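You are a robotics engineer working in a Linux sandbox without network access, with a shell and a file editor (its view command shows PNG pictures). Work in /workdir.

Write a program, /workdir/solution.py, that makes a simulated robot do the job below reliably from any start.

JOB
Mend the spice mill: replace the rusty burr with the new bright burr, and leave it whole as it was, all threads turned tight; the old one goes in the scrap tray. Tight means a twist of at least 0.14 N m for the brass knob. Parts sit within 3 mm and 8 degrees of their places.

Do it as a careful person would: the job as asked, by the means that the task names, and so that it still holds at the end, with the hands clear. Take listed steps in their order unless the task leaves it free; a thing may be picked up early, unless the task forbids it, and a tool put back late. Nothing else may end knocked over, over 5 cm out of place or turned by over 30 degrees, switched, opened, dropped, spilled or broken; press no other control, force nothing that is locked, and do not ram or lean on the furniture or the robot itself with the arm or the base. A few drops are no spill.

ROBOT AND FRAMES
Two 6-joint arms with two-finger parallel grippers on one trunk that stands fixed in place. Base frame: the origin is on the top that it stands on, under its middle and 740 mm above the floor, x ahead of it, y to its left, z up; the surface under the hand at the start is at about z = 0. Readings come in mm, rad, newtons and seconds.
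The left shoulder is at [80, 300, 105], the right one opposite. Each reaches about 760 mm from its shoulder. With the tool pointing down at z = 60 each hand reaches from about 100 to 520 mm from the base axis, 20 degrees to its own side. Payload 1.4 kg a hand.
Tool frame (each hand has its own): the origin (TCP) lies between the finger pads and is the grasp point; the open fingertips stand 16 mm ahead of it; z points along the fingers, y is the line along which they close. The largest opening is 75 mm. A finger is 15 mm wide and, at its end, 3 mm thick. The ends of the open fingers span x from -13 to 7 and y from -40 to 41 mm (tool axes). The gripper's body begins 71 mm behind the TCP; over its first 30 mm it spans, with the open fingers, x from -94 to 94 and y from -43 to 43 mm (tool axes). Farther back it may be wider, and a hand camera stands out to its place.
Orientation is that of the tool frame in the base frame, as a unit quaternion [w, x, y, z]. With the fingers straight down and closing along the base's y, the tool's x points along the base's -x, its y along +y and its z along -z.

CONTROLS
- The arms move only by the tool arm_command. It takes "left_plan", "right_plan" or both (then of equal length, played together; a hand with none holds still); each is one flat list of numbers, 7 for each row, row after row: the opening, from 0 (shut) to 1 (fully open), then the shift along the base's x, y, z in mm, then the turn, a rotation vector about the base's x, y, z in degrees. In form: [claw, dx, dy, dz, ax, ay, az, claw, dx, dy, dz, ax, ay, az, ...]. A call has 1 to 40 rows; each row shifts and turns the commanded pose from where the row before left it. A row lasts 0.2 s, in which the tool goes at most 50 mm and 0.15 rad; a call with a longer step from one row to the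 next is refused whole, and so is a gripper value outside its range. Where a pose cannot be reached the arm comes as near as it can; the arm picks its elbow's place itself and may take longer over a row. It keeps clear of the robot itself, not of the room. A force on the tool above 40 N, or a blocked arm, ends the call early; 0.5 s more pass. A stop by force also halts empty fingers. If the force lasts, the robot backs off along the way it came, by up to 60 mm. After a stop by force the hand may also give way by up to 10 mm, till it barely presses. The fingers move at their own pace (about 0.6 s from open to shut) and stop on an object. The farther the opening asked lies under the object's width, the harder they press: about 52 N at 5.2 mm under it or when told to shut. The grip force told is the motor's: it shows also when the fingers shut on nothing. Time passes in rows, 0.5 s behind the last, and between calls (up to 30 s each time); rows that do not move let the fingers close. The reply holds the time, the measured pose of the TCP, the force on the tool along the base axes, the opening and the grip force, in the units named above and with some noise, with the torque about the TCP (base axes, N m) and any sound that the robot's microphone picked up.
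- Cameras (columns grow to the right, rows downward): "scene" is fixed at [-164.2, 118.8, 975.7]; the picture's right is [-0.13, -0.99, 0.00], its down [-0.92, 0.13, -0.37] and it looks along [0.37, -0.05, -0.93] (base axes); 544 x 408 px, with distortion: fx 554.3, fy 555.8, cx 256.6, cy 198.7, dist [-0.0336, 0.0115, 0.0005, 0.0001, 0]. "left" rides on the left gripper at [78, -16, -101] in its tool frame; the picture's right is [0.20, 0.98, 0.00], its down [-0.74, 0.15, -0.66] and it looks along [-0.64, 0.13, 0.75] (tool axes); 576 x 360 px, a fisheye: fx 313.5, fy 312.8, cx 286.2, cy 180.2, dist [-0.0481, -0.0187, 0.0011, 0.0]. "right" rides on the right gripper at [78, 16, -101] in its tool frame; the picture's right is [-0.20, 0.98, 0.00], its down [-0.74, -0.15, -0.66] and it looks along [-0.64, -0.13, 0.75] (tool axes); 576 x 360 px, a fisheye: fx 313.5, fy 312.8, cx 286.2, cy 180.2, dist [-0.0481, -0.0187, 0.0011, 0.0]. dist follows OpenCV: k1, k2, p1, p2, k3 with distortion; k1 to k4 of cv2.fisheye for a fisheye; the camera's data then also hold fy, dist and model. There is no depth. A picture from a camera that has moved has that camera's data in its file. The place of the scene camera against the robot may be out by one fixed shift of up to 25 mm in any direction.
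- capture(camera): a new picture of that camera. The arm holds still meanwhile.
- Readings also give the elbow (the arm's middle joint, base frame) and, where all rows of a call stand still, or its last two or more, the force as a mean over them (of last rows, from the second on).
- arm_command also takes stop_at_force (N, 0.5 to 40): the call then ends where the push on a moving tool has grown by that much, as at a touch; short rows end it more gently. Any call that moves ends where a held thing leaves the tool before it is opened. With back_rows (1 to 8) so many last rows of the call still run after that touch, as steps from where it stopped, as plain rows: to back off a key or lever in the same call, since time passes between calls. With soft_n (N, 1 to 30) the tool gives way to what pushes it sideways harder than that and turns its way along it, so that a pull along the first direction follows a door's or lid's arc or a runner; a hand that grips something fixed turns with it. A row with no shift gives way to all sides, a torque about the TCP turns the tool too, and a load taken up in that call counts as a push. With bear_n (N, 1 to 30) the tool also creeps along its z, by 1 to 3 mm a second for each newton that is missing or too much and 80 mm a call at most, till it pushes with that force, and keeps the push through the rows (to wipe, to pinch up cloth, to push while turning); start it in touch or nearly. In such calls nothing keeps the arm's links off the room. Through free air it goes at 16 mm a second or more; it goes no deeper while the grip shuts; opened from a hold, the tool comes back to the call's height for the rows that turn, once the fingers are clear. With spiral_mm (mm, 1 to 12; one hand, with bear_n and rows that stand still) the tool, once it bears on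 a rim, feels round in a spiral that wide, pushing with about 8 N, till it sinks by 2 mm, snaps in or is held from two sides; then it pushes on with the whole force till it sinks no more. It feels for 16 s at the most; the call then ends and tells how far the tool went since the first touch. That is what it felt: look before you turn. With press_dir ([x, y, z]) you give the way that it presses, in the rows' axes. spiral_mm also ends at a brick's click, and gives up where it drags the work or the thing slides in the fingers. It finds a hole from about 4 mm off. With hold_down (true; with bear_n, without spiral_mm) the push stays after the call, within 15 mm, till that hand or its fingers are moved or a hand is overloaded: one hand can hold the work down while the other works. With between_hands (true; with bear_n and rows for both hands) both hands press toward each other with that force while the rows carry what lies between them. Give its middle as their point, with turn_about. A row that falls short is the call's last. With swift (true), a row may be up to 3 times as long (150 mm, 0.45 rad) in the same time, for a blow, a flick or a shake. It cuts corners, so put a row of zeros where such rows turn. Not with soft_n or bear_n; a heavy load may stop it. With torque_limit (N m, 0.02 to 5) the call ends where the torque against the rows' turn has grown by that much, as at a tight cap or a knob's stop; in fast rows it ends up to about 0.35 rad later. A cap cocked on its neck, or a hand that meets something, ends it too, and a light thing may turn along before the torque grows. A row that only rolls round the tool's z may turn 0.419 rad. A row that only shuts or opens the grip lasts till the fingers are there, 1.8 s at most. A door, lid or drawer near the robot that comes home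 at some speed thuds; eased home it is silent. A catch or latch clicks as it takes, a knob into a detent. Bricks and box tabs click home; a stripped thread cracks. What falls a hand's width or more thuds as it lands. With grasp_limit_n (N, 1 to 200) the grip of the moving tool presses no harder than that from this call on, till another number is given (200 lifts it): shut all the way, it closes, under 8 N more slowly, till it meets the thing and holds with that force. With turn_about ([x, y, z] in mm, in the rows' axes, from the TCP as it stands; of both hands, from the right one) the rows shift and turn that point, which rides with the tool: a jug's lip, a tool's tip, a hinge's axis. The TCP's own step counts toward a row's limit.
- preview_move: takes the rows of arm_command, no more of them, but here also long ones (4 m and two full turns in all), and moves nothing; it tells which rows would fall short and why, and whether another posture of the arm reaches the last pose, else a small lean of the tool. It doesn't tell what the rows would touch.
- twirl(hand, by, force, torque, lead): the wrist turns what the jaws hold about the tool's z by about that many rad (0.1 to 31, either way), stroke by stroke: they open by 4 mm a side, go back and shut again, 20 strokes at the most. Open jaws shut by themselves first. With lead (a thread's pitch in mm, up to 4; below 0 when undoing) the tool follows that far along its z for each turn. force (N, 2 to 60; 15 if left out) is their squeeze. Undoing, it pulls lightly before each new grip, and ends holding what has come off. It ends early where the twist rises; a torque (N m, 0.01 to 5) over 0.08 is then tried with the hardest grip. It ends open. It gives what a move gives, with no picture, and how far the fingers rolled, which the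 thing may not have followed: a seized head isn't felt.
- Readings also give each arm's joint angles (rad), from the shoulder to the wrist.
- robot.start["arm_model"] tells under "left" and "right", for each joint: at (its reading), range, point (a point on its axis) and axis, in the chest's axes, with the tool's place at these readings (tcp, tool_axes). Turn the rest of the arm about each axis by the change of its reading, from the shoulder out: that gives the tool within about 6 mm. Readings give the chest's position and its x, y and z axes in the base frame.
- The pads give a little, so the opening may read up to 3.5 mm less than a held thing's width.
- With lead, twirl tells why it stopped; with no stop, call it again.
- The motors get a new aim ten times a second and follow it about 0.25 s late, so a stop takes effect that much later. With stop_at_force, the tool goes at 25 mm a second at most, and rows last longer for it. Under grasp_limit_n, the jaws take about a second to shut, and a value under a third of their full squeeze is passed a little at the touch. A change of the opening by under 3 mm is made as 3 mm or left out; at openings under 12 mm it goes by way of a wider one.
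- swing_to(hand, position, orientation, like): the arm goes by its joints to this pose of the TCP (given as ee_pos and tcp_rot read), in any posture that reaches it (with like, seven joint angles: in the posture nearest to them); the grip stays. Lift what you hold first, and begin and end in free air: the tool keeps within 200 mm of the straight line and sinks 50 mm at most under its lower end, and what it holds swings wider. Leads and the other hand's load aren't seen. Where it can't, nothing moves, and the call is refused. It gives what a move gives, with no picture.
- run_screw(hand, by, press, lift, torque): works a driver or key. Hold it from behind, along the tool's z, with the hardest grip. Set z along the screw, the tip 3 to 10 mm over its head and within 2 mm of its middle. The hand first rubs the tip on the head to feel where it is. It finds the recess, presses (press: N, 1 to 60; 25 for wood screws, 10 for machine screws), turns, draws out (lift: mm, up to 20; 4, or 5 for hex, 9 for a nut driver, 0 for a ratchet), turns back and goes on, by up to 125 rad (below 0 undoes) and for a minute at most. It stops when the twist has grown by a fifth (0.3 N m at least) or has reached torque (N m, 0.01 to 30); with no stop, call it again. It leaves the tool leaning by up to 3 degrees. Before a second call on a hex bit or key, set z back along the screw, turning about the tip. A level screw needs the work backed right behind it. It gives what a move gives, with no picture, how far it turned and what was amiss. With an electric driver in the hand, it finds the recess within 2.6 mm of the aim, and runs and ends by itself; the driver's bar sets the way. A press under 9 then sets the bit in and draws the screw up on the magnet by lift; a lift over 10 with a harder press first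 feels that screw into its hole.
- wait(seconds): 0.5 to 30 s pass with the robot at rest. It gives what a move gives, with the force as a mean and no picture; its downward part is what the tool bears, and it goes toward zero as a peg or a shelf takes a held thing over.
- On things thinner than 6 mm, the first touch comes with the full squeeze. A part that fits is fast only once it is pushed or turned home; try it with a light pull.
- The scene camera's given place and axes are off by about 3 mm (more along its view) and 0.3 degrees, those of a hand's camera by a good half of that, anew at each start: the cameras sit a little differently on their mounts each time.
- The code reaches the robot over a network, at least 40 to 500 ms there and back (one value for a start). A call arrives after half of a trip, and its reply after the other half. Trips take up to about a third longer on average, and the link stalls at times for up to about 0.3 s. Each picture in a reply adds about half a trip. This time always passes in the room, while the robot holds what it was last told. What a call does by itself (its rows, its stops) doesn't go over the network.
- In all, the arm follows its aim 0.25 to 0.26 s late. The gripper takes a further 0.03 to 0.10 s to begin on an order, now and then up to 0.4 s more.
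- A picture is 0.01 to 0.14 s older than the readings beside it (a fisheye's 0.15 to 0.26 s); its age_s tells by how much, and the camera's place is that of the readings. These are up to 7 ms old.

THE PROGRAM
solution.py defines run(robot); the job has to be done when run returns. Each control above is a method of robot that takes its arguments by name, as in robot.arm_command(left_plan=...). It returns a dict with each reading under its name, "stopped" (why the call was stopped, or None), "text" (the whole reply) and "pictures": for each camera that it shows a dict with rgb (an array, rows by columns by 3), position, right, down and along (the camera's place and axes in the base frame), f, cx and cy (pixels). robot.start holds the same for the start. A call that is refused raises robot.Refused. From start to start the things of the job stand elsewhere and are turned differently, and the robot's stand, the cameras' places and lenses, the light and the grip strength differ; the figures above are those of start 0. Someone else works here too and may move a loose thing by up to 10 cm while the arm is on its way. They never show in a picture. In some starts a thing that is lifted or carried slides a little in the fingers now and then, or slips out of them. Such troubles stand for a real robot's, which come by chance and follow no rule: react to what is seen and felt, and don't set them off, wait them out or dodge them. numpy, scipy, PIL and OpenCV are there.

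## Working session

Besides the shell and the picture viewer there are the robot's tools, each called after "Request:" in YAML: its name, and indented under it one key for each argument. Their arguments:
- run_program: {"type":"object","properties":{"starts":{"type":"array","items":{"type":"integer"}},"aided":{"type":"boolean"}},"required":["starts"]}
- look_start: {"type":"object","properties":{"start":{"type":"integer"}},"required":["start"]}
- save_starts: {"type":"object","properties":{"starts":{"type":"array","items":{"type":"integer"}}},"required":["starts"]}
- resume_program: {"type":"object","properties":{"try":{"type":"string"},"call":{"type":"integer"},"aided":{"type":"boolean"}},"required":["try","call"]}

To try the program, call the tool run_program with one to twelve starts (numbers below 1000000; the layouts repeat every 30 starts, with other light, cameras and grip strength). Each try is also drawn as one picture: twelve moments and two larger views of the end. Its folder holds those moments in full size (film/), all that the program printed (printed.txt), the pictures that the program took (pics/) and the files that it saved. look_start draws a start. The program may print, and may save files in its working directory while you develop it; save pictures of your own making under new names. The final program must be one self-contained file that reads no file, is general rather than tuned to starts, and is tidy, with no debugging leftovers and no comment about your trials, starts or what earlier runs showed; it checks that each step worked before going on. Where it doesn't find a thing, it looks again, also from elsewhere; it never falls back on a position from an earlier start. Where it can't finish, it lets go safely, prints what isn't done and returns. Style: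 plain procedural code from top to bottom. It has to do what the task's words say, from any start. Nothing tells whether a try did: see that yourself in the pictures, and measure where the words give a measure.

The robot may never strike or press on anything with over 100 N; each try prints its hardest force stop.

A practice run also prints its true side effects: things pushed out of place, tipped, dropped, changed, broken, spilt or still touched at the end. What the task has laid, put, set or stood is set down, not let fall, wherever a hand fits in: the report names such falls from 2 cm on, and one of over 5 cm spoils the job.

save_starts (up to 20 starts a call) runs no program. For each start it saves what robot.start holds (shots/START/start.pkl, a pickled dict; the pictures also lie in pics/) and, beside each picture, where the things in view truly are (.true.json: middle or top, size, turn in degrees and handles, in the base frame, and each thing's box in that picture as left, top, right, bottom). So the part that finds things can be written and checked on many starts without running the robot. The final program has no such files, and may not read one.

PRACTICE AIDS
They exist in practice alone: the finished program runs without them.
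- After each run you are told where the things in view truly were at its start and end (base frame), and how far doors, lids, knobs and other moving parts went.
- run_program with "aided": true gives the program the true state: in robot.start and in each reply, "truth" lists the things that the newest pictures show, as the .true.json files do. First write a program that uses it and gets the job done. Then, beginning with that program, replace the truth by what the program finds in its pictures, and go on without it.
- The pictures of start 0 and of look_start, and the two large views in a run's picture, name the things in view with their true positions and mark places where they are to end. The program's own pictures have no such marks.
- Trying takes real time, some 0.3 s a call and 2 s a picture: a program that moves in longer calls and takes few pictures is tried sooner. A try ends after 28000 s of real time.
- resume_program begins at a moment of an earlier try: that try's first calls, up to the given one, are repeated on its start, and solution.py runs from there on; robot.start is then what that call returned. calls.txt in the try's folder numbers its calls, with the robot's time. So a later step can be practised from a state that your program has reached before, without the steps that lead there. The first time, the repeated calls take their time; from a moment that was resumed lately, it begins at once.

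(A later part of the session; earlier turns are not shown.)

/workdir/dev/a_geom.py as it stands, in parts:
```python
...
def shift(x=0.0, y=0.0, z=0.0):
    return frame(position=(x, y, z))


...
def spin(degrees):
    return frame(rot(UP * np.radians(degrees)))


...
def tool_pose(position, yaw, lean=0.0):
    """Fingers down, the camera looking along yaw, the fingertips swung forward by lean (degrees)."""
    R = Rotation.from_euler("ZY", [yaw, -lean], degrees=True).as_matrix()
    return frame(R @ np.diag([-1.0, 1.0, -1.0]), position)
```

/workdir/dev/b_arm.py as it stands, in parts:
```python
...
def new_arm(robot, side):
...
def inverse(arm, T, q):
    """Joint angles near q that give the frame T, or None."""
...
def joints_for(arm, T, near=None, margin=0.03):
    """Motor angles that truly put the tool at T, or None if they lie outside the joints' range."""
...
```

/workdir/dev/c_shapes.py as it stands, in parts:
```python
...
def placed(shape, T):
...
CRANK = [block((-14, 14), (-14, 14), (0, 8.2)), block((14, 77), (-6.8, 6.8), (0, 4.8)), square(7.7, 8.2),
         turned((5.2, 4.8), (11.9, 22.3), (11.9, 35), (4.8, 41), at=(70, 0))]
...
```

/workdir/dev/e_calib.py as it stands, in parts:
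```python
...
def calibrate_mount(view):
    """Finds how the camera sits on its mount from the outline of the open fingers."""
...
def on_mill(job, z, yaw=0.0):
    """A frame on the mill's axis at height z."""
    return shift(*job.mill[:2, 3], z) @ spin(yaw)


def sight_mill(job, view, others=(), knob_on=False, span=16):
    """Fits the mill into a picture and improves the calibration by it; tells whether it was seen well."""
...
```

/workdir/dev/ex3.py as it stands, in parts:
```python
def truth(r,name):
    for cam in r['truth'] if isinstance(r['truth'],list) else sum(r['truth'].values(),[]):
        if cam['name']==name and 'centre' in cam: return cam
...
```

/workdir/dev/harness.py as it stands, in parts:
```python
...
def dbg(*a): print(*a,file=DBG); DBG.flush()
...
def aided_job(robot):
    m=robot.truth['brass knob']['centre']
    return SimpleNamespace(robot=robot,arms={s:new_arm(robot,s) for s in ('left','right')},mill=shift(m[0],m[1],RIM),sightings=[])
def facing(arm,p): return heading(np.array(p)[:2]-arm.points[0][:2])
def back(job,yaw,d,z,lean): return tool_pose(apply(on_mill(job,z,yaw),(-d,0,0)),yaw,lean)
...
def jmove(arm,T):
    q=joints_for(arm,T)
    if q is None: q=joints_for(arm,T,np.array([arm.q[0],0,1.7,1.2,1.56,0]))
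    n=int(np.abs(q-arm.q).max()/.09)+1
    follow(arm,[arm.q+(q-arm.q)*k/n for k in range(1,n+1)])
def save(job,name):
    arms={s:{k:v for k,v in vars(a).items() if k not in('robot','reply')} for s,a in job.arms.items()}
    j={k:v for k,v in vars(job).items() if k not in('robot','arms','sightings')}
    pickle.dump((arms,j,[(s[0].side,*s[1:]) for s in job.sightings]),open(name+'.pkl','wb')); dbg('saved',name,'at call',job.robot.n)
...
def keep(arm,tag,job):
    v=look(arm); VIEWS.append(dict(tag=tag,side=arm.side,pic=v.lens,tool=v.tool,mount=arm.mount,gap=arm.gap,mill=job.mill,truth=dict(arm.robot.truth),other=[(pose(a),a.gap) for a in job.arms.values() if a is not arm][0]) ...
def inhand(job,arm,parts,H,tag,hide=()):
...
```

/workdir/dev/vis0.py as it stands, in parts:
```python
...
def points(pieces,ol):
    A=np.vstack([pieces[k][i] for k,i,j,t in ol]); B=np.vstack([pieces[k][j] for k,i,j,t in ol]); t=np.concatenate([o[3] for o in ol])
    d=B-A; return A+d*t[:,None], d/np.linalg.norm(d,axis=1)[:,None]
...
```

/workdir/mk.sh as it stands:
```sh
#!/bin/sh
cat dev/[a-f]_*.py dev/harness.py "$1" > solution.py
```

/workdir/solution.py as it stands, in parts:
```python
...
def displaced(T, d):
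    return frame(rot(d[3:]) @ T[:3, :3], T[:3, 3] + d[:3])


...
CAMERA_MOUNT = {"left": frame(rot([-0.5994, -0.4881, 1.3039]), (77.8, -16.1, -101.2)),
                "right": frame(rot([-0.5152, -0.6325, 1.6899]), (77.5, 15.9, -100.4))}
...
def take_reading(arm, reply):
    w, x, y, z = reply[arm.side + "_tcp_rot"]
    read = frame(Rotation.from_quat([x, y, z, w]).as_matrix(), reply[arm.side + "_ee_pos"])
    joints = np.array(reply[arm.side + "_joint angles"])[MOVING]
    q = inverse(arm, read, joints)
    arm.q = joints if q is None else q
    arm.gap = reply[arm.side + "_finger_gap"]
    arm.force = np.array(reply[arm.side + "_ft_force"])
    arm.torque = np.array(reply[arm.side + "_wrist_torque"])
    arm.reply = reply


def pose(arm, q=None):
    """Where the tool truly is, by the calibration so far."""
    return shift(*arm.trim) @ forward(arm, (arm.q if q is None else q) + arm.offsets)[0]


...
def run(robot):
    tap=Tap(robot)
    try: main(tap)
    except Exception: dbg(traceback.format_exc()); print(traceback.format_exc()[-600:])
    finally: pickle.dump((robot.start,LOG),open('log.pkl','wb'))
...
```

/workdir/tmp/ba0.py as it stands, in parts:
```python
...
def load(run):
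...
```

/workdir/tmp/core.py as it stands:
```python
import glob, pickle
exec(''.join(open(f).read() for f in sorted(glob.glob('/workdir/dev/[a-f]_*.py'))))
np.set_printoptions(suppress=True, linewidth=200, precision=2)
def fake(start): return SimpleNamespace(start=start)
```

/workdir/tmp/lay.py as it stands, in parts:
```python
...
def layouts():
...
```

View /workdir/start0/pics/000_scene.png

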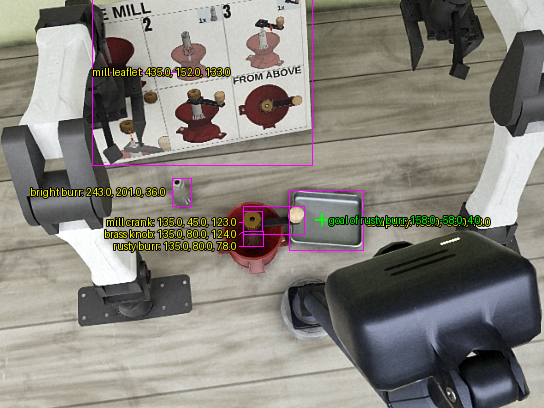

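View /workdir/start0/pics/000_left.png

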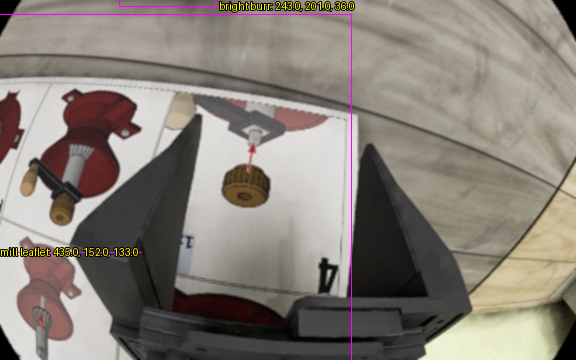

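```bash
cd /workdir; cat > tmp/t1.py <<'E'
exec(open('tmp/core.py').read())
st=pickle.load(open('shots/4/start.pkl','rb'))
for s in ('left','right'):
    a=new_arm(fake(st),s); print(s,np.degrees(a.limits).T,a.points,np.degrees(a.q))
a=new_arm(fake(st),'left')
for p,y,l in [((200,300,175),0,0),((200,300,175),-90,0),((200,300,190),-90,0),((220,250,175),-135,0),((220,250,185),-135,0),((220,300,175),-45,0),((220,300,200),-45,10),((200,330,180),-90,0),((250,330,180),-90,-10),((180,330,170),-90,0),((250,250,175),-135,-10),((34,164,45),-109,0),((34,164,45),-109,25),((34,164,120),-109,25),((34,164,200),-109,25)]:
    q=joints_for(a,tool_pose(p,y,l)); print(p,y,l,None if q is None else np.degrees(q))
import itertools
for d in (80,120,160,200,250,300,350,400,450,500,550):
    print(d,[ (l,[z for z in range(10,400,10) if joints_for(a,tool_pose((80+d,300,z),0,l),np.array([0,.3,1.6,1,1.56,0])) is not None][::1][-1:]) for l in (-20,0,15,30,45,60)])
E
python3 tmp/t1.py
```

```text
left [[-148.  -88.    2.  -88.    2. -118.]
 [ 173.  118.  175.   88.  178.  118.]] [[ 60.  300.   63.8]
 [ 80.  299.8 104.7]
 [190.6 298.7 344.4]
 [442.7 296.3 353.8]
 [482.  296.  279.7]
 [442.5 295.9 244.5]] [ 0.53 24.77 76.81 78.53 89.2   0.99]
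right [[-148.  -88.    2.  -88.    2. -118.]
 [ 173.  118.  175.   88.  178.  118.]] [[  60.  -300.    63.8]
 [  80.  -299.8  104.7]
 [ 195.7 -298.6  342. ]
 [ 447.3 -296.2  360.1]
 [ 485.4 -295.8  285.4]
 [ 445.2 -295.7  250.8]] [ 0.54 26.1  73.4  81.63 89.18  0.88]
(200, 300, 175) 0 0 None
(200, 300, 175) -90 0 None
(200, 300, 190) -90 0 None
(220, 250, 175) -135 0 None
(220, 250, 185) -135 0 None
(220, 300, 175) -45 0 None
(220, 300, 200) -45 10 None
(200, 330, 180) -90 0 None
(250, 330, 180) -90 -10 None
(180, 330, 170) -90 0 None
(250, 250, 175) -135 -10 None
(34, 164, 45) -109 0 [102.79 -17.62 137.75  59.88  90.    -6.21]
(34, 164, 45) -109 25 [ 98.54 -47.5  151.61  51.27  85.6   -9.5 ]
(34, 164, 120) -109 25 [ 98.54 -44.85 133.76  66.47  85.6   -9.5 ]
(34, 164, 200) -109 25 [ 98.54 -37.92 112.35  80.94  85.6   -9.5 ]
80 [(-20, [110]), (0, [140]), (15, [170]), (30, [210]), (45, [270]), (60, [360])]
120 [(-20, [110]), (0, [150]), (15, [190]), (30, [250]), (45, [310]), (60, [390])]
160 [(-20, [110]), (0, [160]), (15, [210]), (30, [270]), (45, [340]), (60, [390])]
200 [(-20, [100]), (0, [170]), (15, [220]), (30, [290]), (45, [360]), (60, [390])]
250 [(-20, [80]), (0, [160]), (15, [230]), (30, [290]), (45, [370]), (60, [390])]
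300 [(-20, [40]), (0, [150]), (15, [220]), (30, [290]), (45, [370]), (60, [390])]
350 [(-20, []), (0, [120]), (15, [210]), (30, [290]), (45, [360]), (60, [390])]
400 [(-20, []), (0, [80]), (15, [180]), (30, [260]), (45, [340]), (60, [390])]
450 [(-20, []), (0, []), (15, [130]), (30, [230]), (45, [310]), (60, [390])]
500 [(-20, []), (0, []), (15, [50]), (30, [170]), (45, [270]), (60, [350])]
550 [(-20, []), (0, []), (15, []), (30, [90]), (45, [210]), (60, [310])]
```

```bash
cd /workdir; python3 - <<'E'
s=open('dev/harness.py').read()
s=s.replace("tool=v.tool,mount=arm.mount,","tool=v.tool,q=v.q,mount=arm.mount,")
open('dev/harness.py','w').write(s)
E
cat > dev/ex15.py <<'E'
def main(robot):
    job=aided_job(robot); cr=lambda: placed(CRANK,on_mill(job,104,-90))
    def sp(a,d,az,z,lean,roll):
        s=1 if a.side=='left' else -1
        return shift(*a.points[0][:2])@spin(-s*az)@tool_pose((d+20,0,z),0,lean)@spin(s*roll)
    for a in job.arms.values():
        jmove(a,sp(a,170,0,160,5,0))
        jmove(a,sp(a,170,0,160,0,45)); v=keep(a,'s0',job); dbg(calibrate_mount(v))
    for a in job.arms.values():
        for k,p in enumerate([(170,0,160,0,90),(170,25,160,0,105),(100,90,170,15,0),(100,55,170,15,0),(100,20,170,15,0),(140,50,250,30,110),(140,0,250,30,110)]):
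            jmove(a,sp(a,*p)); v=keep(a,f's{k+1}',job)
    for a in job.arms.values():
        z=facing(a,job.mill[:3,3])
        for dy,d,zz,l in ((0,90,180,15),(30,50,180,15),(-30,50,180,15)):
            try: jmove(a,back(job,z+dy,d,zz,l))
            except Exception: dbg('unreachable',a.side,dy); continue
            v=keep(a,'cal',job); ok=sight_mill(job,v,cr(),True,30); dbg(a.side,ok,np.degrees(a.offsets),job.mill[:2,3])
        P=np.array(robot.truth['scrap tray' if a.side=='right' else 'bright burr']['centre'])*[1,1,0]; y=facing(a,P)
        try:
            jmove(a,tool_pose(P+[0,0,180],y,15)@shift(30)); keep(a,'near',job)
        except Exception: dbg('unreachable')
        jmove(a,sp(a,140,0,250,30,110))
    save(job,'s0')
E
./mk.sh dev/ex15.py
```

```text
(no output)
```

Request:
run_program:
  starts: [0,1,2,5,8,10,13,15,20,25,26,29]
  aided: true

```text
start 0: the program ran to its end; ended at 12 s after 8 calls; force stops 0; side effects: none; picture: runs/021_start0/film.png
truly, at the start (base frame, mm): bright burr middle [243.0, 201.0, 36.0], turned -22.0 degrees; mill crank middle [135.0, 45.0, 123.0], turned -90.0 degrees; brass knob middle [135.0, 80.0, 124.0], turned -90.0 degrees; rusty burr middle [135.0, 80.0, 78.0], turned -90.0 degrees; scrap tray top [158.0, -58.0, 4.0], turned 78.0 degrees; mill leaflet middle [435.0, 152.0, 133.0], turned -86.0 degrees; scrap tray middle [158.0, -58.0, 13.0], turned 78.0 degrees
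truly, at the end (base frame, mm): bright burr middle [243.0, 201.0, 36.0], turned -22.0 degrees; mill crank middle [135.0, 45.0, 123.0], turned -90.0 degrees; brass knob middle [135.0, 80.0, 124.0], turned -90.0 degrees; rusty burr middle [135.0, 80.0, 78.0], turned -90.0 degrees; scrap tray top [158.0, -58.0, 4.0], turned 78.0 degrees; mill leaflet middle [435.0, 152.0, 133.0], turned -86.0 degrees; scrap tray middle [158.0, -58.0, 13.0], turned 78.0 degrees
Traceback (most recent call last):
  File "solution.py", line 626, in run
    try: main(tap)
         ~~~~^^^^^
  File "solution.py", line 679, in main
    jmove(a,sp(a,*p)); v=keep(a,f's{k+1}',job)
    ~~~~~^^^^^^^^^^^^
  File "solution.py", line 648, in jmove
    n=int(np.abs(q-arm.q).max()/.09)+1
                 ~^~~~~~
TypeError: unsupported operand type(s) for -: 'NoneType' and 'float'

start 1: the program ran to its end; ended at 14 s after 8 calls; force stops 0; side effects: none; picture: runs/021_start1/film.png
truly, at the start (base frame, mm): bright burr middle [262.0, 189.0, 36.0], turned 48.0 degrees; mill crank middle [235.0, -105.0, 123.0], turned -90.0 degrees; brass knob middle [235.0, -70.0, 124.0], turned -90.0 degrees; rusty burr middle [235.0, -70.0, 78.0], turned -90.0 degrees; scrap tray top [324.0, -160.0, 4.0], turned -90.0 degrees; scrap tray middle [324.0, -160.0, 13.0], turned -90.0 degrees; mill leaflet middle [530.0, -54.0, 133.0], turned -86.0 degrees
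truly, at the end (base frame, mm): bright burr middle [262.0, 189.0, 36.0], turned 48.0 degrees; mill crank middle [235.0, -105.0, 123.0], turned -90.0 degrees; brass knob middle [235.0, -70.0, 124.0], turned -90.0 degrees; rusty burr middle [235.0, -70.0, 78.0], turned -90.0 degrees; scrap tray top [324.0, -160.0, 4.0], turned -90.0 degrees; scrap tray middle [324.0, -160.0, 13.0], turned -90.0 degrees; mill leaflet middle [530.0, -54.0, 133.0], turned -86.0 degrees
Traceback (most recent call last):
  File "solution.py", line 626, in run
    try: main(tap)
         ~~~~^^^^^
  File "solution.py", line 679, in main
    jmove(a,sp(a,*p)); v=keep(a,f's{k+1}',job)
    ~~~~~^^^^^^^^^^^^
  File "solution.py", line 648, in jmove
    n=int(np.abs(q-arm.q).max()/.09)+1
                 ~^~~~~~
TypeError: unsupported operand type(s) for -: 'NoneType' and 'float'

start 2: the program ran to its end; ended at 12 s after 8 calls; force stops 0; side effects: none; picture: runs/021_start2/film.png
truly, at the start (base frame, mm): bright burr middle [112.0, 4.0, 36.0], turned 27.0 degrees; mill crank middle [235.0, -5.0, 123.0], turned -90.0 degrees; brass knob middle [235.0, 30.0, 124.0], turned -90.0 degrees; rusty burr middle [235.0, 30.0, 78.0], turned -90.0 degrees; scrap tray top [255.0, -110.0, 4.0], turned -92.0 degrees; mill leaflet middle [571.0, 170.0, 133.0], turned -97.0 degrees; scrap tray middle [255.0, -110.0, 13.0], turned -92.0 degrees
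truly, at the end (base frame, mm): bright burr middle [112.0, 4.0, 36.0], turned 27.0 degrees; mill crank middle [235.0, -5.0, 123.0], turned -90.0 degrees; brass knob middle [235.0, 30.0, 124.0], turned -90.0 degrees; rusty burr middle [235.0, 30.0, 78.0], turned -90.0 degrees; scrap tray top [255.0, -110.0, 4.0], turned -92.0 degrees; scrap tray middle [255.0, -110.0, 13.0], turned -92.0 degrees; mill leaflet middle [571.0, 170.0, 133.0], turned -97.0 degrees
Traceback (most recent call last):
  File "solution.py", line 626, in run
    try: main(tap)
         ~~~~^^^^^
  File "solution.py", line 679, in main
    jmove(a,sp(a,*p)); v=keep(a,f's{k+1}',job)
    ~~~~~^^^^^^^^^^^^
  File "solution.py", line 648, in jmove
    n=int(np.abs(q-arm.q).max()/.09)+1
                 ~^~~~~~
TypeError: unsupported operand type(s) for -: 'NoneType' and 'float'

start 5: the program ran to its end; ended at 12 s after 8 calls; force stops 0; side effects: none; picture: runs/021_start5/film.png
truly, at the start (base frame, mm): bright burr middle [77.0, 105.0, 36.0], turned -23.0 degrees; mill crank middle [235.0, 95.0, 123.0], turned -90.0 degrees; brass knob middle [235.0, 130.0, 124.0], turned -90.0 degrees; rusty burr middle [235.0, 130.0, 78.0], turned -90.0 degrees; scrap tray top [267.0, 6.0, 4.0], turned 174.0 degrees; mill leaflet middle [603.0, 150.0, 133.0], turned -95.0 degrees; scrap tray middle [267.0, 6.0, 13.0], turned 174.0 degrees
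truly, at the end (base frame, mm): bright burr middle [77.0, 105.0, 36.0], turned -23.0 degrees; mill crank middle [235.0, 95.0, 123.0], turned -90.0 degrees; brass knob middle [235.0, 130.0, 124.0], turned -90.0 degrees; rusty burr middle [235.0, 130.0, 78.0], turned -90.0 degrees; scrap tray top [267.0, 6.0, 4.0], turned 174.0 degrees; scrap tray middle [267.0, 6.0, 13.0], turned 174.0 degrees; mill leaflet middle [603.0, 150.0, 133.0], turned -95.0 degrees
Traceback (most recent call last):
  File "solution.py", line 626, in run
    try: main(tap)
         ~~~~^^^^^
  File "solution.py", line 679, in main
    jmove(a,sp(a,*p)); v=keep(a,f's{k+1}',job)
    ~~~~~^^^^^^^^^^^^
  File "solution.py", line 648, in jmove
    n=int(np.abs(q-arm.q).max()/.09)+1
                 ~^~~~~~
TypeError: unsupported operand type(s) for -: 'NoneType' and 'float'

start 8: the program ran to its end; ended at 13 s after 8 calls; force stops 0; side effects: none; picture: runs/021_start8/film.png
truly, at the start (base frame, mm): bright burr middle [34.0, 164.0, 36.0], turned -96.0 degrees; mill crank middle [185.0, 45.0, 123.0], turned -90.0 degrees; brass knob middle [185.0, 80.0, 124.0], turned -90.0 degrees; rusty burr middle [185.0, 80.0, 78.0], turned -90.0 degrees; scrap tray top [190.0, -120.0, 4.0], turned -90.0 degrees; mill leaflet middle [532.0, 197.0, 133.0], turned -85.0 degrees; scrap tray middle [190.0, -120.0, 13.0], turned -90.0 degrees
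truly, at the end (base frame, mm): bright burr middle [34.0, 164.0, 36.0], turned -96.0 degrees; mill crank middle [185.0, 45.0, 123.0], turned -90.0 degrees; brass knob middle [185.0, 80.0, 124.0], turned -90.0 degrees; rusty burr middle [185.0, 80.0, 78.0], turned -90.0 degrees; scrap tray top [190.0, -120.0, 4.0], turned -90.0 degrees; scrap tray middle [190.0, -120.0, 13.0], turned -90.0 degrees; mill leaflet middle [532.0, 197.0, 133.0], turned -85.0 degrees
Traceback (most recent call last):
  File "solution.py", line 626, in run
    try: main(tap)
         ~~~~^^^^^
  File "solution.py", line 679, in main
    jmove(a,sp(a,*p)); v=keep(a,f's{k+1}',job)
    ~~~~~^^^^^^^^^^^^
  File "solution.py", line 648, in jmove
    n=int(np.abs(q-arm.q).max()/.09)+1
                 ~^~~~~~
TypeError: unsupported operand type(s) for -: 'NoneType' and 'float'

start 10: the program ran to its end; ended at 12 s after 8 calls; force stops 0; side effects: none; picture: runs/021_start10/film.png
truly, at the start (base frame, mm): bright burr middle [245.0, 328.0, 36.0], turned -45.0 degrees; mill crank middle [185.0, 95.0, 123.0], turned -90.0 degrees; brass knob middle [185.0, 130.0, 124.0], turned -90.0 degrees; rusty burr middle [185.0, 130.0, 78.0], turned -90.0 degrees; scrap tray top [190.0, -70.0, 4.0], turned -90.0 degrees; mill leaflet middle [515.0, 3.0, 133.0], turned -104.0 degrees; scrap tray middle [190.0, -70.0, 13.0], turned -90.0 degrees
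truly, at the end (base frame, mm): bright burr middle [245.0, 328.0, 36.0], turned -45.0 degrees; mill crank middle [185.0, 95.0, 123.0], turned -90.0 degrees; brass knob middle [185.0, 130.0, 124.0], turned -90.0 degrees; rusty burr middle [185.0, 130.0, 78.0], turned -90.0 degrees; scrap tray top [190.0, -70.0, 4.0], turned -90.0 degrees; scrap tray middle [190.0, -70.0, 13.0], turned -90.0 degrees; mill leaflet middle [515.0, 3.0, 133.0], turned -104.0 degrees
Traceback (most recent call last):
  File "solution.py", line 626, in run
    try: main(tap)
         ~~~~^^^^^
  File "solution.py", line 679, in main
    jmove(a,sp(a,*p)); v=keep(a,f's{k+1}',job)
    ~~~~~^^^^^^^^^^^^
  File "solution.py", line 648, in jmove
    n=int(np.abs(q-arm.q).max()/.09)+1
                 ~^~~~~~
TypeError: unsupported operand type(s) for -: 'NoneType' and 'float'

start 13: the program ran to its end; ended at 13 s after 8 calls; force stops 0; side effects: none; picture: runs/021_start13/film.png
truly, at the start (base frame, mm): bright burr middle [289.0, 57.0, 36.0], turned 107.0 degrees; mill crank middle [185.0, 45.0, 123.0], turned -90.0 degrees; brass knob middle [185.0, 80.0, 124.0], turned -90.0 degrees; rusty burr middle [185.0, 80.0, 78.0], turned -90.0 degrees; scrap tray top [190.0, -120.0, 4.0], turned -90.0 degrees; mill leaflet middle [487.0, 117.0, 133.0], turned -78.0 degrees; scrap tray middle [190.0, -120.0, 13.0], turned -90.0 degrees
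truly, at the end (base frame, mm): bright burr middle [289.0, 57.0, 36.0], turned 107.0 degrees; mill crank middle [185.0, 45.0, 123.0], turned -90.0 degrees; brass knob middle [185.0, 80.0, 124.0], turned -90.0 degrees; rusty burr middle [185.0, 80.0, 78.0], turned -90.0 degrees; scrap tray top [190.0, -120.0, 4.0], turned -90.0 degrees; scrap tray middle [190.0, -120.0, 13.0], turned -90.0 degrees; mill leaflet middle [487.0, 117.0, 133.0], turned -78.0 degrees
Traceback (most recent call last):
  File "solution.py", line 626, in run
    try: main(tap)
         ~~~~^^^^^
  File "solution.py", line 679, in main
    jmove(a,sp(a,*p)); v=keep(a,f's{k+1}',job)
    ~~~~~^^^^^^^^^^^^
  File "solution.py", line 648, in jmove
    n=int(np.abs(q-arm.q).max()/.09)+1
                 ~^~~~~~
TypeError: unsupported operand type(s) for -: 'NoneType' and 'float'

start 15: the program ran to its end; ended at 12 s after 8 calls; force stops 0; side effects: none; picture: runs/021_start15/film.png
truly, at the start (base frame, mm): bright burr middle [254.0, -13.0, 36.0], turned -12.0 degrees; mill crank middle [185.0, 45.0, 123.0], turned -90.0 degrees; brass knob middle [185.0, 80.0, 124.0], turned -90.0 degrees; rusty burr middle [185.0, 80.0, 78.0], turned -90.0 degrees; scrap tray top [190.0, -120.0, 4.0], turned -90.0 degrees; scrap tray middle [190.0, -120.0, 13.0], turned -90.0 degrees; mill leaflet middle [511.0, 17.0, 133.0], turned -96.0 degrees
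truly, at the end (base frame, mm): bright burr middle [254.0, -13.0, 36.0], turned -12.0 degrees; mill crank middle [185.0, 45.0, 123.0], turned -90.0 degrees; brass knob middle [185.0, 80.0, 124.0], turned -90.0 degrees; rusty burr middle [185.0, 80.0, 78.0], turned -90.0 degrees; scrap tray top [190.0, -120.0, 4.0], turned -90.0 degrees; scrap tray middle [190.0, -120.0, 13.0], turned -90.0 degrees; mill leaflet middle [511.0, 17.0, 133.0], turned -96.0 degrees
Traceback (most recent call last):
  File "solution.py", line 626, in run
    try: main(tap)
         ~~~~^^^^^
  File "solution.py", line 679, in main
    jmove(a,sp(a,*p)); v=keep(a,f's{k+1}',job)
    ~~~~~^^^^^^^^^^^^
  File "solution.py", line 648, in jmove
    n=int(np.abs(q-arm.q).max()/.09)+1
                 ~^~~~~~
TypeError: unsupported operand type(s) for -: 'NoneType' and 'float'

start 20: the program ran to its end; ended at 14 s after 8 calls; force stops 0; side effects: none; picture: runs/021_start20/film.png
truly, at the start (base frame, mm): bright burr middle [312.0, 240.0, 36.0], turned 52.0 degrees; mill crank middle [185.0, -55.0, 123.0], turned -90.0 degrees; brass knob middle [185.0, -20.0, 124.0], turned -90.0 degrees; rusty burr middle [185.0, -20.0, 78.0], turned -90.0 degrees; scrap tray top [196.0, -136.0, 4.0], turned 9.0 degrees; mill leaflet middle [496.0, -75.0, 133.0], turned -84.0 degrees; scrap tray middle [196.0, -136.0, 13.0], turned 9.0 degrees
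truly, at the end (base frame, mm): bright burr middle [312.0, 240.0, 36.0], turned 52.0 degrees; mill crank middle [185.0, -55.0, 123.0], turned -90.0 degrees; brass knob middle [185.0, -20.0, 124.0], turned -90.0 degrees; rusty burr middle [185.0, -20.0, 78.0], turned -90.0 degrees; scrap tray top [196.0, -136.0, 4.0], turned 9.0 degrees; scrap tray middle [196.0, -136.0, 13.0], turned 9.0 degrees; mill leaflet middle [496.0, -75.0, 133.0], turned -84.0 degrees
Traceback (most recent call last):
  File "solution.py", line 626, in run
    try: main(tap)
         ~~~~^^^^^
  File "solution.py", line 679, in main
    jmove(a,sp(a,*p)); v=keep(a,f's{k+1}',job)
    ~~~~~^^^^^^^^^^^^
  File "solution.py", line 648, in jmove
    n=int(np.abs(q-arm.q).max()/.09)+1
                 ~^~~~~~
TypeError: unsupported operand type(s) for -: 'NoneType' and 'float'

start 25: the program ran to its end; ended at 13 s after 8 calls; force stops 0; side effects: none; picture: runs/021_start25/film.png
truly, at the start (base frame, mm): bright burr middle [160.0, 93.0, 36.0], turned -67.0 degrees; mill crank middle [235.0, 45.0, 123.0], turned -90.0 degrees; brass knob middle [235.0, 80.0, 124.0], turned -90.0 degrees; rusty burr middle [235.0, 80.0, 78.0], turned -90.0 degrees; scrap tray top [167.0, -41.0, 4.0], turned 120.0 degrees; mill leaflet middle [539.0, -40.0, 133.0], turned -81.0 degrees; scrap tray middle [167.0, -41.0, 13.0], turned 120.0 degrees
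truly, at the end (base frame, mm): bright burr middle [160.0, 93.0, 36.0], turned -67.0 degrees; mill crank middle [235.0, 45.0, 123.0], turned -90.0 degrees; brass knob middle [235.0, 80.0, 124.0], turned -90.0 degrees; rusty burr middle [235.0, 80.0, 78.0], turned -90.0 degrees; scrap tray top [167.0, -41.0, 4.0], turned 120.0 degrees; scrap tray middle [167.0, -41.0, 13.0], turned 120.0 degrees; mill leaflet middle [539.0, -40.0, 133.0], turned -81.0 degrees
Traceback (most recent call last):
  File "solution.py", line 626, in run
    try: main(tap)
         ~~~~^^^^^
  File "solution.py", line 679, in main
    jmove(a,sp(a,*p)); v=keep(a,f's{k+1}',job)
    ~~~~~^^^^^^^^^^^^
  File "solution.py", line 648, in jmove
    n=int(np.abs(q-arm.q).max()/.09)+1
                 ~^~~~~~
TypeError: unsupported operand type(s) for -: 'NoneType' and 'float'

start 26: the program ran to its end; ended at 12 s after 8 calls; force stops 0; side effects: none; picture: runs/021_start26/film.png
truly, at the start (base frame, mm): bright burr middle [333.0, 8.0, 36.0], turned -116.0 degrees; mill crank middle [235.0, -5.0, 123.0], turned -90.0 degrees; brass knob middle [235.0, 30.0, 124.0], turned -90.0 degrees; rusty burr middle [235.0, 30.0, 78.0], turned -90.0 degrees; scrap tray top [240.0, -170.0, 4.0], turned -90.0 degrees; scrap tray middle [240.0, -170.0, 13.0], turned -90.0 degrees; mill leaflet middle [577.0, 24.0, 133.0], turned -104.0 degrees
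truly, at the end (base frame, mm): bright burr middle [333.0, 8.0, 36.0], turned -116.0 degrees; mill crank middle [235.0, -5.0, 123.0], turned -90.0 degrees; brass knob middle [235.0, 30.0, 124.0], turned -90.0 degrees; rusty burr middle [235.0, 30.0, 78.0], turned -90.0 degrees; scrap tray top [240.0, -170.0, 4.0], turned -90.0 degrees; scrap tray middle [240.0, -170.0, 13.0], turned -90.0 degrees; mill leaflet middle [577.0, 24.0, 133.0], turned -104.0 degrees
Traceback (most recent call last):
  File "solution.py", line 626, in run
    try: main(tap)
         ~~~~^^^^^
  File "solution.py", line 679, in main
    jmove(a,sp(a,*p)); v=keep(a,f's{k+1}',job)
    ~~~~~^^^^^^^^^^^^
  File "solution.py", line 648, in jmove
    n=int(np.abs(q-arm.q).max()/.09)+1
                 ~^~~~~~
TypeError: unsupported operand type(s) for -: 'NoneType' and 'float'

start 29: the program ran to its end; ended at 13 s after 8 calls; force stops 0; side effects: none; picture: runs/021_start29/film.png
truly, at the start (base frame, mm): bright burr middle [44.0, 130.0, 36.0], turned 74.0 degrees; mill crank middle [235.0, -5.0, 123.0], turned -90.0 degrees; brass knob middle [235.0, 30.0, 124.0], turned -90.0 degrees; rusty burr middle [235.0, 30.0, 78.0], turned -90.0 degrees; scrap tray top [240.0, -170.0, 4.0], turned -90.0 degrees; mill leaflet middle [564.0, 155.0, 133.0], turned -75.0 degrees; scrap tray middle [240.0, -170.0, 13.0], turned -90.0 degrees
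truly, at the end (base frame, mm): bright burr middle [44.0, 130.0, 36.0], turned 74.0 degrees; mill crank middle [235.0, -5.0, 123.0], turned -90.0 degrees; brass knob middle [235.0, 30.0, 124.0], turned -90.0 degrees; rusty burr middle [235.0, 30.0, 78.0], turned -90.0 degrees; scrap tray top [240.0, -170.0, 4.0], turned -90.0 degrees; scrap tray middle [240.0, -170.0, 13.0], turned -90.0 degrees; mill leaflet middle [564.0, 155.0, 133.0], turned -75.0 degrees
Traceback (most recent call last):
  File "solution.py", line 626, in run
    try: main(tap)
         ~~~~^^^^^
  File "solution.py", line 679, in main
    jmove(a,sp(a,*p)); v=keep(a,f's{k+1}',job)
    ~~~~~^^^^^^^^^^^^
  File "solution.py", line 648, in jmove
    n=int(np.abs(q-arm.q).max()/.09)+1
                 ~^~~~~~
TypeError: unsupported operand type(s) for -: 'NoneType' and 'float'
```

```bash
cd /workdir; cat > tmp/t1.py <<'E'
exec(open('tmp/core.py').read())
st=pickle.load(open('shots/4/start.pkl','rb'))
def sp(a,d,az,z,lean,roll):
    s=1 if a.side=='left' else -1
    return shift(*a.points[0][:2])@spin(-s*az)@tool_pose((d+20,0,z),0,lean)@spin(s*roll)
for s in ('left','right'):
  a=new_arm(fake(st),s)
  for p in [(170,0,160,0,90),(170,25,160,0,105),(100,90,170,15,0),(100,55,170,15,0),(100,20,170,15,0),(140,50,250,30,110),(140,0,250,30,110),(170,25,160,5,105),(140,50,245,30,105)]:
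    q=inverse(a,sp(a,*p),np.array([0,0,1.7,1.2,1.56,0])); print(s,p,None if q is None else np.degrees(q))
E
python3 tmp/t1.py; for d in runs/021_start*; do cat $d/dbg.txt | head -2 | tr '\n' ' '; done
```

```text
left (170, 0, 160, 0, 90) [ 13.05 -16.2  110.38  85.83  90.   -76.95]
left (170, 25, 160, 0, 105) [ 38.4  -18.67 112.06  86.62  90.   -91.6 ]
left (100, 90, 170, 15, 0) [ 90.   -35.6  117.46  83.15  90.    -0.  ]
left (100, 55, 170, 15, 0) [ 55.   -35.6  117.46  83.15  90.    -0.  ]
left (100, 20, 170, 15, 0) [ 20.   -35.6  117.46  83.15  90.    -0.01]
left (140, 50, 250, 30, 110) [ 82.97 -42.12 108.68  87.6  105.78 -80.68]
left (140, 0, 250, 30, 110) [ 32.97 -42.12 108.68  87.6  105.78 -80.68]
left (170, 25, 160, 5, 105) [ 39.53 -23.13 115.26  83.04  91.25 -90.52]
left (140, 50, 245, 30, 105) [ 82.42 -42.   109.58  86.44 105.55 -76.19]
right (170, 0, 160, 0, 90) [ 13.02 -16.2  110.37  85.83  90.   -76.98]
right (170, 25, 160, 0, 105) [ 38.37 -18.66 112.04  86.61  90.   -91.64]
right (100, 90, 170, 15, 0) [ 89.98 -35.61 117.46  83.14  90.    -0.02]
right (100, 55, 170, 15, 0) [ 54.98 -35.61 117.46  83.14  90.    -0.02]
right (100, 20, 170, 15, 0) [ 19.98 -35.61 117.46  83.14  90.    -0.02]
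right (140, 50, 250, 30, 110) [ 82.9  -42.12 108.67  87.59 105.76 -80.75]
right (140, 0, 250, 30, 110) [ 32.9  -42.12 108.67  87.59 105.76 -80.75]
right (170, 25, 160, 5, 105) [ 39.49 -23.12 115.25  83.03  91.25 -90.56]
right (140, 50, 245, 30, 105) [ 82.35 -42.   109.57  86.42 105.52 -76.26]
True True True True True True True True True True True True True True True True True True True True True True True True 
```

```bash
cd /workdir; python3 - <<'E'
s=open('dev/ex15.py').read()
s=s.replace("[(170,0,160,0,90),(170,25,160,0,105),(100,90,170,15,0),(100,55,170,15,0),(100,20,170,15,0),(140,50,250,30,110),(140,0,250,30,110)]","[(170,0,160,2,90),(170,25,160,5,105),(100,90,170,15,0),(100,55,170,15,0),(100,20,170,15,0),(140,50,238,30,105),(140,0,238,30,105)]").replace("jmove(a,sp(a,140,0,250,30,110))","jmove(a,sp(a,140,0,238,30,105))")
open('dev/ex15.py','w').write(s)
E
./mk.sh dev/ex15.py; rm -rf runs/021_*
cat > tmp/mock.py <<'E'
# kinematic mock: python3 tmp/mock.py start  (runs solution.py with perfect arms and the start's pictures)
import sys,pickle,os,json,glob,numpy as np,copy
sys.path.insert(0,'/workdir'); sys.path.insert(0,'/workdir/tmp')
import solution as S
from lay import layouts
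class Mock:
    class Refused(Exception): pass
    def __init__(s,n):
        s.start=pickle.load(open(f'/workdir/shots/{n}/start.pkl','rb')); s.start['truth']=list(layouts()[n%30].values())
        s.arms={k:S.new_arm(s,k) for k in('left','right')}; s.cmd={k:S.pose(a) for k,a in s.arms.items()}
    def reply(s):
        r=dict(s.start); r['pictures']={}
        for k,a in s.arms.items():
            T=S.pose(a); x,y,z,w=S.Rotation.from_matrix(T[:3,:3]).as_quat(); r[k+'_ee_pos']=T[:3,3]; r[k+'_tcp_rot']=[w,x,y,z]; r[k+'_joint angles']=np.insert(a.q,2,0); r[k+'_finger_gap']=a.gap
        r['stopped']=None
        return r
    def arm_command(s,**kw):
        for k,a in s.arms.items():
            for row in np.array(kw.get(k+'_plan',[])).reshape(-1,7):
                s.cmd[k]=S.displaced(s.cmd[k],np.r_[row[1:4],np.radians(row[4:])]); q=S.inverse(a,s.cmd[k],a.q); a.q=a.q if q is None else q; a.gap=row[0]*75
        return s.reply()
    def capture(s,camera):
        r=s.reply(); p=dict(s.start['pictures'][camera]); C=S.pose(s.arms[camera])@S.CAMERA_MOUNT[camera]
        p.update(position=C[:3,3],right=C[:3,0],down=C[:3,1],along=C[:3,2]); r['pictures']={camera:p}; return r
os.makedirs('/tmp/mock',exist_ok=True); os.chdir('/tmp/mock')
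S.DBG=sys.stdout
S.run(Mock(int(sys.argv[1])))
E
python3 tmp/mock.py 0 | tail -12
```

```text
True
True
left False [0. 0. 0. 0. 0. 0.] [135.  80.]
left False [0. 0. 0. 0. 0. 0.] [135.  80.]
left False [0. 0. 0. 0. 0. 0.] [135.  80.]
right False [0. 0. 0. 0. 0. 0.] [135.  80.]
right False [0. 0. 0. 0. 0. 0.] [135.  80.]
right False [0. 0. 0. 0. 0. 0.] [135.  80.]
saved s0 at call 52
```

Request:
run_program:
  starts: [0,1,2,5,8,10,15,20,25,26]
  aided: true

```text
start 0: the program ran to its end; ended at 90 s after 51 calls; force stops 0; side effects: none; picture: runs/022_start0/film.png
truly, at the start (base frame, mm): bright burr middle [243.0, 201.0, 36.0], turned -22.0 degrees; mill crank middle [135.0, 45.0, 123.0], turned -90.0 degrees; brass knob middle [135.0, 80.0, 124.0], turned -90.0 degrees; rusty burr middle [135.0, 80.0, 78.0], turned -90.0 degrees; scrap tray top [158.0, -58.0, 4.0], turned 78.0 degrees; mill leaflet middle [435.0, 152.0, 133.0], turned -86.0 degrees; scrap tray middle [158.0, -58.0, 13.0], turned 78.0 degrees
truly, at the end (base frame, mm): bright burr middle [243.0, 201.0, 36.0], turned -22.0 degrees; mill crank middle [135.0, 45.0, 123.0], turned -90.0 degrees; brass knob middle [135.0, 80.0, 124.0], turned -90.0 degrees; rusty burr middle [135.0, 80.0, 78.0], turned -90.0 degrees; scrap tray top [158.0, -58.0, 4.0], turned 78.0 degrees; scrap tray middle [158.0, -58.0, 13.0], turned 78.0 degrees; mill leaflet middle [435.0, 152.0, 133.0], turned -86.0 degrees
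Traceback (most recent call last):
  File "solution.py", line 626, in run
    try: main(tap)
         ~~~~^^^^^
  File "solution.py", line 690, in main
    jmove(a,sp(a,140,0,238,30,105))
    ~~~~~^^^^^^^^^^^^^^^^^^^^^^^^^^
  File "solution.py", line 648, in jmove
    n=int(np.abs(q-arm.q).max()/.09)+1
                 ~^~~~~~
TypeError: unsupported operand type(s) for -: 'NoneType' and 'float'

start 1: the program ran to its end; ended at 103 s after 52 calls; force stops 0; side effects: none; picture: runs/022_start1/film.png
truly, at the start (base frame, mm): bright burr middle [262.0, 189.0, 36.0], turned 48.0 degrees; mill crank middle [235.0, -105.0, 123.0], turned -90.0 degrees; brass knob middle [235.0, -70.0, 124.0], turned -90.0 degrees; rusty burr middle [235.0, -70.0, 78.0], turned -90.0 degrees; scrap tray top [324.0, -160.0, 4.0], turned -90.0 degrees; scrap tray middle [324.0, -160.0, 13.0], turned -90.0 degrees; mill leaflet middle [530.0, -54.0, 133.0], turned -86.0 degrees
truly, at the end (base frame, mm): bright burr middle [262.0, 189.0, 36.0], turned 48.0 degrees; mill crank middle [235.0, -105.0, 123.0], turned -90.0 degrees; brass knob middle [235.0, -70.0, 124.0], turned -90.0 degrees; rusty burr middle [235.0, -70.0, 78.0], turned -90.0 degrees; scrap tray top [324.0, -160.0, 4.0], turned -90.0 degrees; scrap tray middle [324.0, -160.0, 13.0], turned -90.0 degrees; mill leaflet middle [530.0, -54.0, 133.0], turned -86.0 degrees

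start 2: the program ran to its end; ended at 90 s after 52 calls; force stops 0; side effects: none; picture: runs/022_start2/film.png
truly, at the start (base frame, mm): bright burr middle [112.0, 4.0, 36.0], turned 27.0 degrees; mill crank middle [235.0, -5.0, 123.0], turned -90.0 degrees; brass knob middle [235.0, 30.0, 124.0], turned -90.0 degrees; rusty burr middle [235.0, 30.0, 78.0], turned -90.0 degrees; scrap tray top [255.0, -110.0, 4.0], turned -92.0 degrees; mill leaflet middle [571.0, 170.0, 133.0], turned -97.0 degrees; scrap tray middle [255.0, -110.0, 13.0], turned -92.0 degrees
truly, at the end (base frame, mm): bright burr middle [112.0, 4.0, 36.0], turned 27.0 degrees; mill crank middle [235.0, -5.0, 123.0], turned -90.0 degrees; brass knob middle [235.0, 30.0, 124.0], turned -90.0 degrees; rusty burr middle [235.0, 30.0, 78.0], turned -90.0 degrees; scrap tray top [255.0, -110.0, 4.0], turned -92.0 degrees; scrap tray middle [255.0, -110.0, 13.0], turned -92.0 degrees; mill leaflet middle [571.0, 170.0, 133.0], turned -97.0 degrees

start 5: the program ran to its end; ended at 70 s after 42 calls; force stops 0; side effects: none; picture: runs/022_start5/film.png
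truly, at the start (base frame, mm): bright burr middle [77.0, 105.0, 36.0], turned -23.0 degrees; mill crank middle [235.0, 95.0, 123.0], turned -90.0 degrees; brass knob middle [235.0, 130.0, 124.0], turned -90.0 degrees; rusty burr middle [235.0, 130.0, 78.0], turned -90.0 degrees; scrap tray top [267.0, 6.0, 4.0], turned 174.0 degrees; mill leaflet middle [603.0, 150.0, 133.0], turned -95.0 degrees; scrap tray middle [267.0, 6.0, 13.0], turned 174.0 degrees
truly, at the end (base frame, mm): bright burr middle [77.0, 105.0, 36.0], turned -23.0 degrees; mill crank middle [235.0, 95.0, 123.0], turned -90.0 degrees; brass knob middle [235.0, 130.0, 124.0], turned -90.0 degrees; rusty burr middle [235.0, 130.0, 78.0], turned -90.0 degrees; scrap tray top [267.0, 6.0, 4.0], turned 174.0 degrees; scrap tray middle [267.0, 6.0, 13.0], turned 174.0 degrees
Traceback (most recent call last):
  File "solution.py", line 626, in run
    try: main(tap)
         ~~~~^^^^^
  File "solution.py", line 690, in main
    jmove(a,sp(a,140,0,238,30,105))
    ~~~~~^^^^^^^^^^^^^^^^^^^^^^^^^^
  File "solution.py", line 648, in jmove
    n=int(np.abs(q-arm.q).max()/.09)+1
                 ~^~~~~~
TypeError: unsupported operand type(s) for -: 'NoneType' and 'float'

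start 8: the program ran to its end; ended at 68 s after 40 calls; force stops 0; side effects: none; picture: runs/022_start8/film.png
truly, at the start (base frame, mm): bright burr middle [34.0, 164.0, 36.0], turned -96.0 degrees; mill crank middle [185.0, 45.0, 123.0], turned -90.0 degrees; brass knob middle [185.0, 80.0, 124.0], turned -90.0 degrees; rusty burr middle [185.0, 80.0, 78.0], turned -90.0 degrees; scrap tray top [190.0, -120.0, 4.0], turned -90.0 degrees; mill leaflet middle [532.0, 197.0, 133.0], turned -85.0 degrees; scrap tray middle [190.0, -120.0, 13.0], turned -90.0 degrees
truly, at the end (base frame, mm): bright burr middle [34.0, 164.0, 36.0], turned -96.0 degrees; mill crank middle [185.0, 45.0, 123.0], turned -90.0 degrees; brass knob middle [185.0, 80.0, 124.0], turned -90.0 degrees; rusty burr middle [185.0, 80.0, 78.0], turned -90.0 degrees; scrap tray top [190.0, -120.0, 4.0], turned -90.0 degrees; scrap tray middle [190.0, -120.0, 13.0], turned -90.0 degrees; mill leaflet middle [532.0, 197.0, 133.0], turned -85.0 degrees
Traceback (most recent call last):
  File "solution.py", line 626, in run
    try: main(tap)
         ~~~~^^^^^
  File "solution.py", line 690, in main
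    jmove(a,sp(a,140,0,238,30,105))
    ~~~~~^^^^^^^^^^^^^^^^^^^^^^^^^^
  File "solution.py", line 648, in jmove
    n=int(np.abs(q-arm.q).max()/.09)+1
                 ~^~~~~~
TypeError: unsupported operand type(s) for -: 'NoneType' and 'float'

start 10: the program ran to its end; ended at 94 s after 52 calls; force stops 0; side effects: none; picture: runs/022_start10/film.png
truly, at the start (base frame, mm): bright burr middle [245.0, 328.0, 36.0], turned -45.0 degrees; mill crank middle [185.0, 95.0, 123.0], turned -90.0 degrees; brass knob middle [185.0, 130.0, 124.0], turned -90.0 degrees; rusty burr middle [185.0, 130.0, 78.0], turned -90.0 degrees; scrap tray top [190.0, -70.0, 4.0], turned -90.0 degrees; mill leaflet middle [515.0, 3.0, 133.0], turned -104.0 degrees; scrap tray middle [190.0, -70.0, 13.0], turned -90.0 degrees
truly, at the end (base frame, mm): bright burr middle [245.0, 328.0, 36.0], turned -45.0 degrees; mill crank middle [185.0, 95.0, 123.0], turned -90.0 degrees; brass knob middle [185.0, 130.0, 124.0], turned -90.0 degrees; rusty burr middle [185.0, 130.0, 78.0], turned -90.0 degrees; scrap tray top [190.0, -70.0, 4.0], turned -90.0 degrees; scrap tray middle [190.0, -70.0, 13.0], turned -90.0 degrees; mill leaflet middle [515.0, 3.0, 133.0], turned -104.0 degrees

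start 15: the program ran to its end; ended at 90 s after 52 calls; force stops 0; side effects: none; picture: runs/022_start15/film.png
truly, at the start (base frame, mm): bright burr middle [254.0, -13.0, 36.0], turned -12.0 degrees; mill crank middle [185.0, 45.0, 123.0], turned -90.0 degrees; brass knob middle [185.0, 80.0, 124.0], turned -90.0 degrees; rusty burr middle [185.0, 80.0, 78.0], turned -90.0 degrees; scrap tray top [190.0, -120.0, 4.0], turned -90.0 degrees; scrap tray middle [190.0, -120.0, 13.0], turned -90.0 degrees; mill leaflet middle [511.0, 17.0, 133.0], turned -96.0 degrees
truly, at the end (base frame, mm): bright burr middle [254.0, -13.0, 36.0], turned -12.0 degrees; mill crank middle [185.0, 45.0, 123.0], turned -90.0 degrees; brass knob middle [185.0, 80.0, 124.0], turned -90.0 degrees; rusty burr middle [185.0, 80.0, 78.0], turned -90.0 degrees; scrap tray top [190.0, -120.0, 4.0], turned -90.0 degrees; scrap tray middle [190.0, -120.0, 13.0], turned -90.0 degrees; mill leaflet middle [511.0, 17.0, 133.0], turned -96.0 degrees

start 20: the program ran to its end; ended at 105 s after 52 calls; force stops 0; side effects: none; picture: runs/022_start20/film.png
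truly, at the start (base frame, mm): bright burr middle [312.0, 240.0, 36.0], turned 52.0 degrees; mill crank middle [185.0, -55.0, 123.0], turned -90.0 degrees; brass knob middle [185.0, -20.0, 124.0], turned -90.0 degrees; rusty burr middle [185.0, -20.0, 78.0], turned -90.0 degrees; scrap tray top [196.0, -136.0, 4.0], turned 9.0 degrees; mill leaflet middle [496.0, -75.0, 133.0], turned -84.0 degrees; scrap tray middle [196.0, -136.0, 13.0], turned 9.0 degrees
truly, at the end (base frame, mm): bright burr middle [312.0, 240.0, 36.0], turned 52.0 degrees; mill crank middle [185.0, -55.0, 123.0], turned -90.0 degrees; brass knob middle [185.0, -20.0, 124.0], turned -90.0 degrees; rusty burr middle [185.0, -20.0, 78.0], turned -90.0 degrees; scrap tray top [196.0, -136.0, 4.0], turned 9.0 degrees; scrap tray middle [196.0, -136.0, 13.0], turned 9.0 degrees; mill leaflet middle [496.0, -75.0, 133.0], turned -84.0 degrees

start 25: the program ran to its end; ended at 95 s after 52 calls; force stops 0; side effects: none; picture: runs/022_start25/film.png
truly, at the start (base frame, mm): bright burr middle [160.0, 93.0, 36.0], turned -67.0 degrees; mill crank middle [235.0, 45.0, 123.0], turned -90.0 degrees; brass knob middle [235.0, 80.0, 124.0], turned -90.0 degrees; rusty burr middle [235.0, 80.0, 78.0], turned -90.0 degrees; scrap tray top [167.0, -41.0, 4.0], turned 120.0 degrees; mill leaflet middle [539.0, -40.0, 133.0], turned -81.0 degrees; scrap tray middle [167.0, -41.0, 13.0], turned 120.0 degrees
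truly, at the end (base frame, mm): bright burr middle [160.0, 93.0, 36.0], turned -67.0 degrees; mill crank middle [235.0, 45.0, 123.0], turned -90.0 degrees; brass knob middle [235.0, 80.0, 124.0], turned -90.0 degrees; rusty burr middle [235.0, 80.0, 78.0], turned -90.0 degrees; scrap tray top [167.0, -41.0, 4.0], turned 120.0 degrees; scrap tray middle [167.0, -41.0, 13.0], turned 120.0 degrees; mill leaflet middle [539.0, -40.0, 133.0], turned -81.0 degrees

start 26: the program ran to its end; ended at 85 s after 51 calls; force stops 0; side effects: none; picture: runs/022_start26/film.png
truly, at the start (base frame, mm): bright burr middle [333.0, 8.0, 36.0], turned -116.0 degrees; mill crank middle [235.0, -5.0, 123.0], turned -90.0 degrees; brass knob middle [235.0, 30.0, 124.0], turned -90.0 degrees; rusty burr middle [235.0, 30.0, 78.0], turned -90.0 degrees; scrap tray top [240.0, -170.0, 4.0], turned -90.0 degrees; scrap tray middle [240.0, -170.0, 13.0], turned -90.0 degrees; mill leaflet middle [577.0, 24.0, 133.0], turned -104.0 degrees
truly, at the end (base frame, mm): bright burr middle [333.0, 8.0, 36.0], turned -116.0 degrees; mill crank middle [235.0, -5.0, 123.0], turned -90.0 degrees; brass knob middle [235.0, 30.0, 124.0], turned -90.0 degrees; rusty burr middle [235.0, 30.0, 78.0], turned -90.0 degrees; scrap tray top [240.0, -170.0, 4.0], turned -90.0 degrees; scrap tray middle [240.0, -170.0, 13.0], turned -90.0 degrees; mill leaflet middle [577.0, 24.0, 133.0], turned -104.0 degrees
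Traceback (most recent call last):
  File "solution.py", line 626, in run
    try: main(tap)
         ~~~~^^^^^
  File "solution.py", line 690, in main
    jmove(a,sp(a,140,0,238,30,105))
    ~~~~~^^^^^^^^^^^^^^^^^^^^^^^^^^
  File "solution.py", line 648, in jmove
    n=int(np.abs(q-arm.q).max()/.09)+1
                 ~^~~~~~
TypeError: unsupported operand type(s) for -: 'NoneType' and 'float'
```

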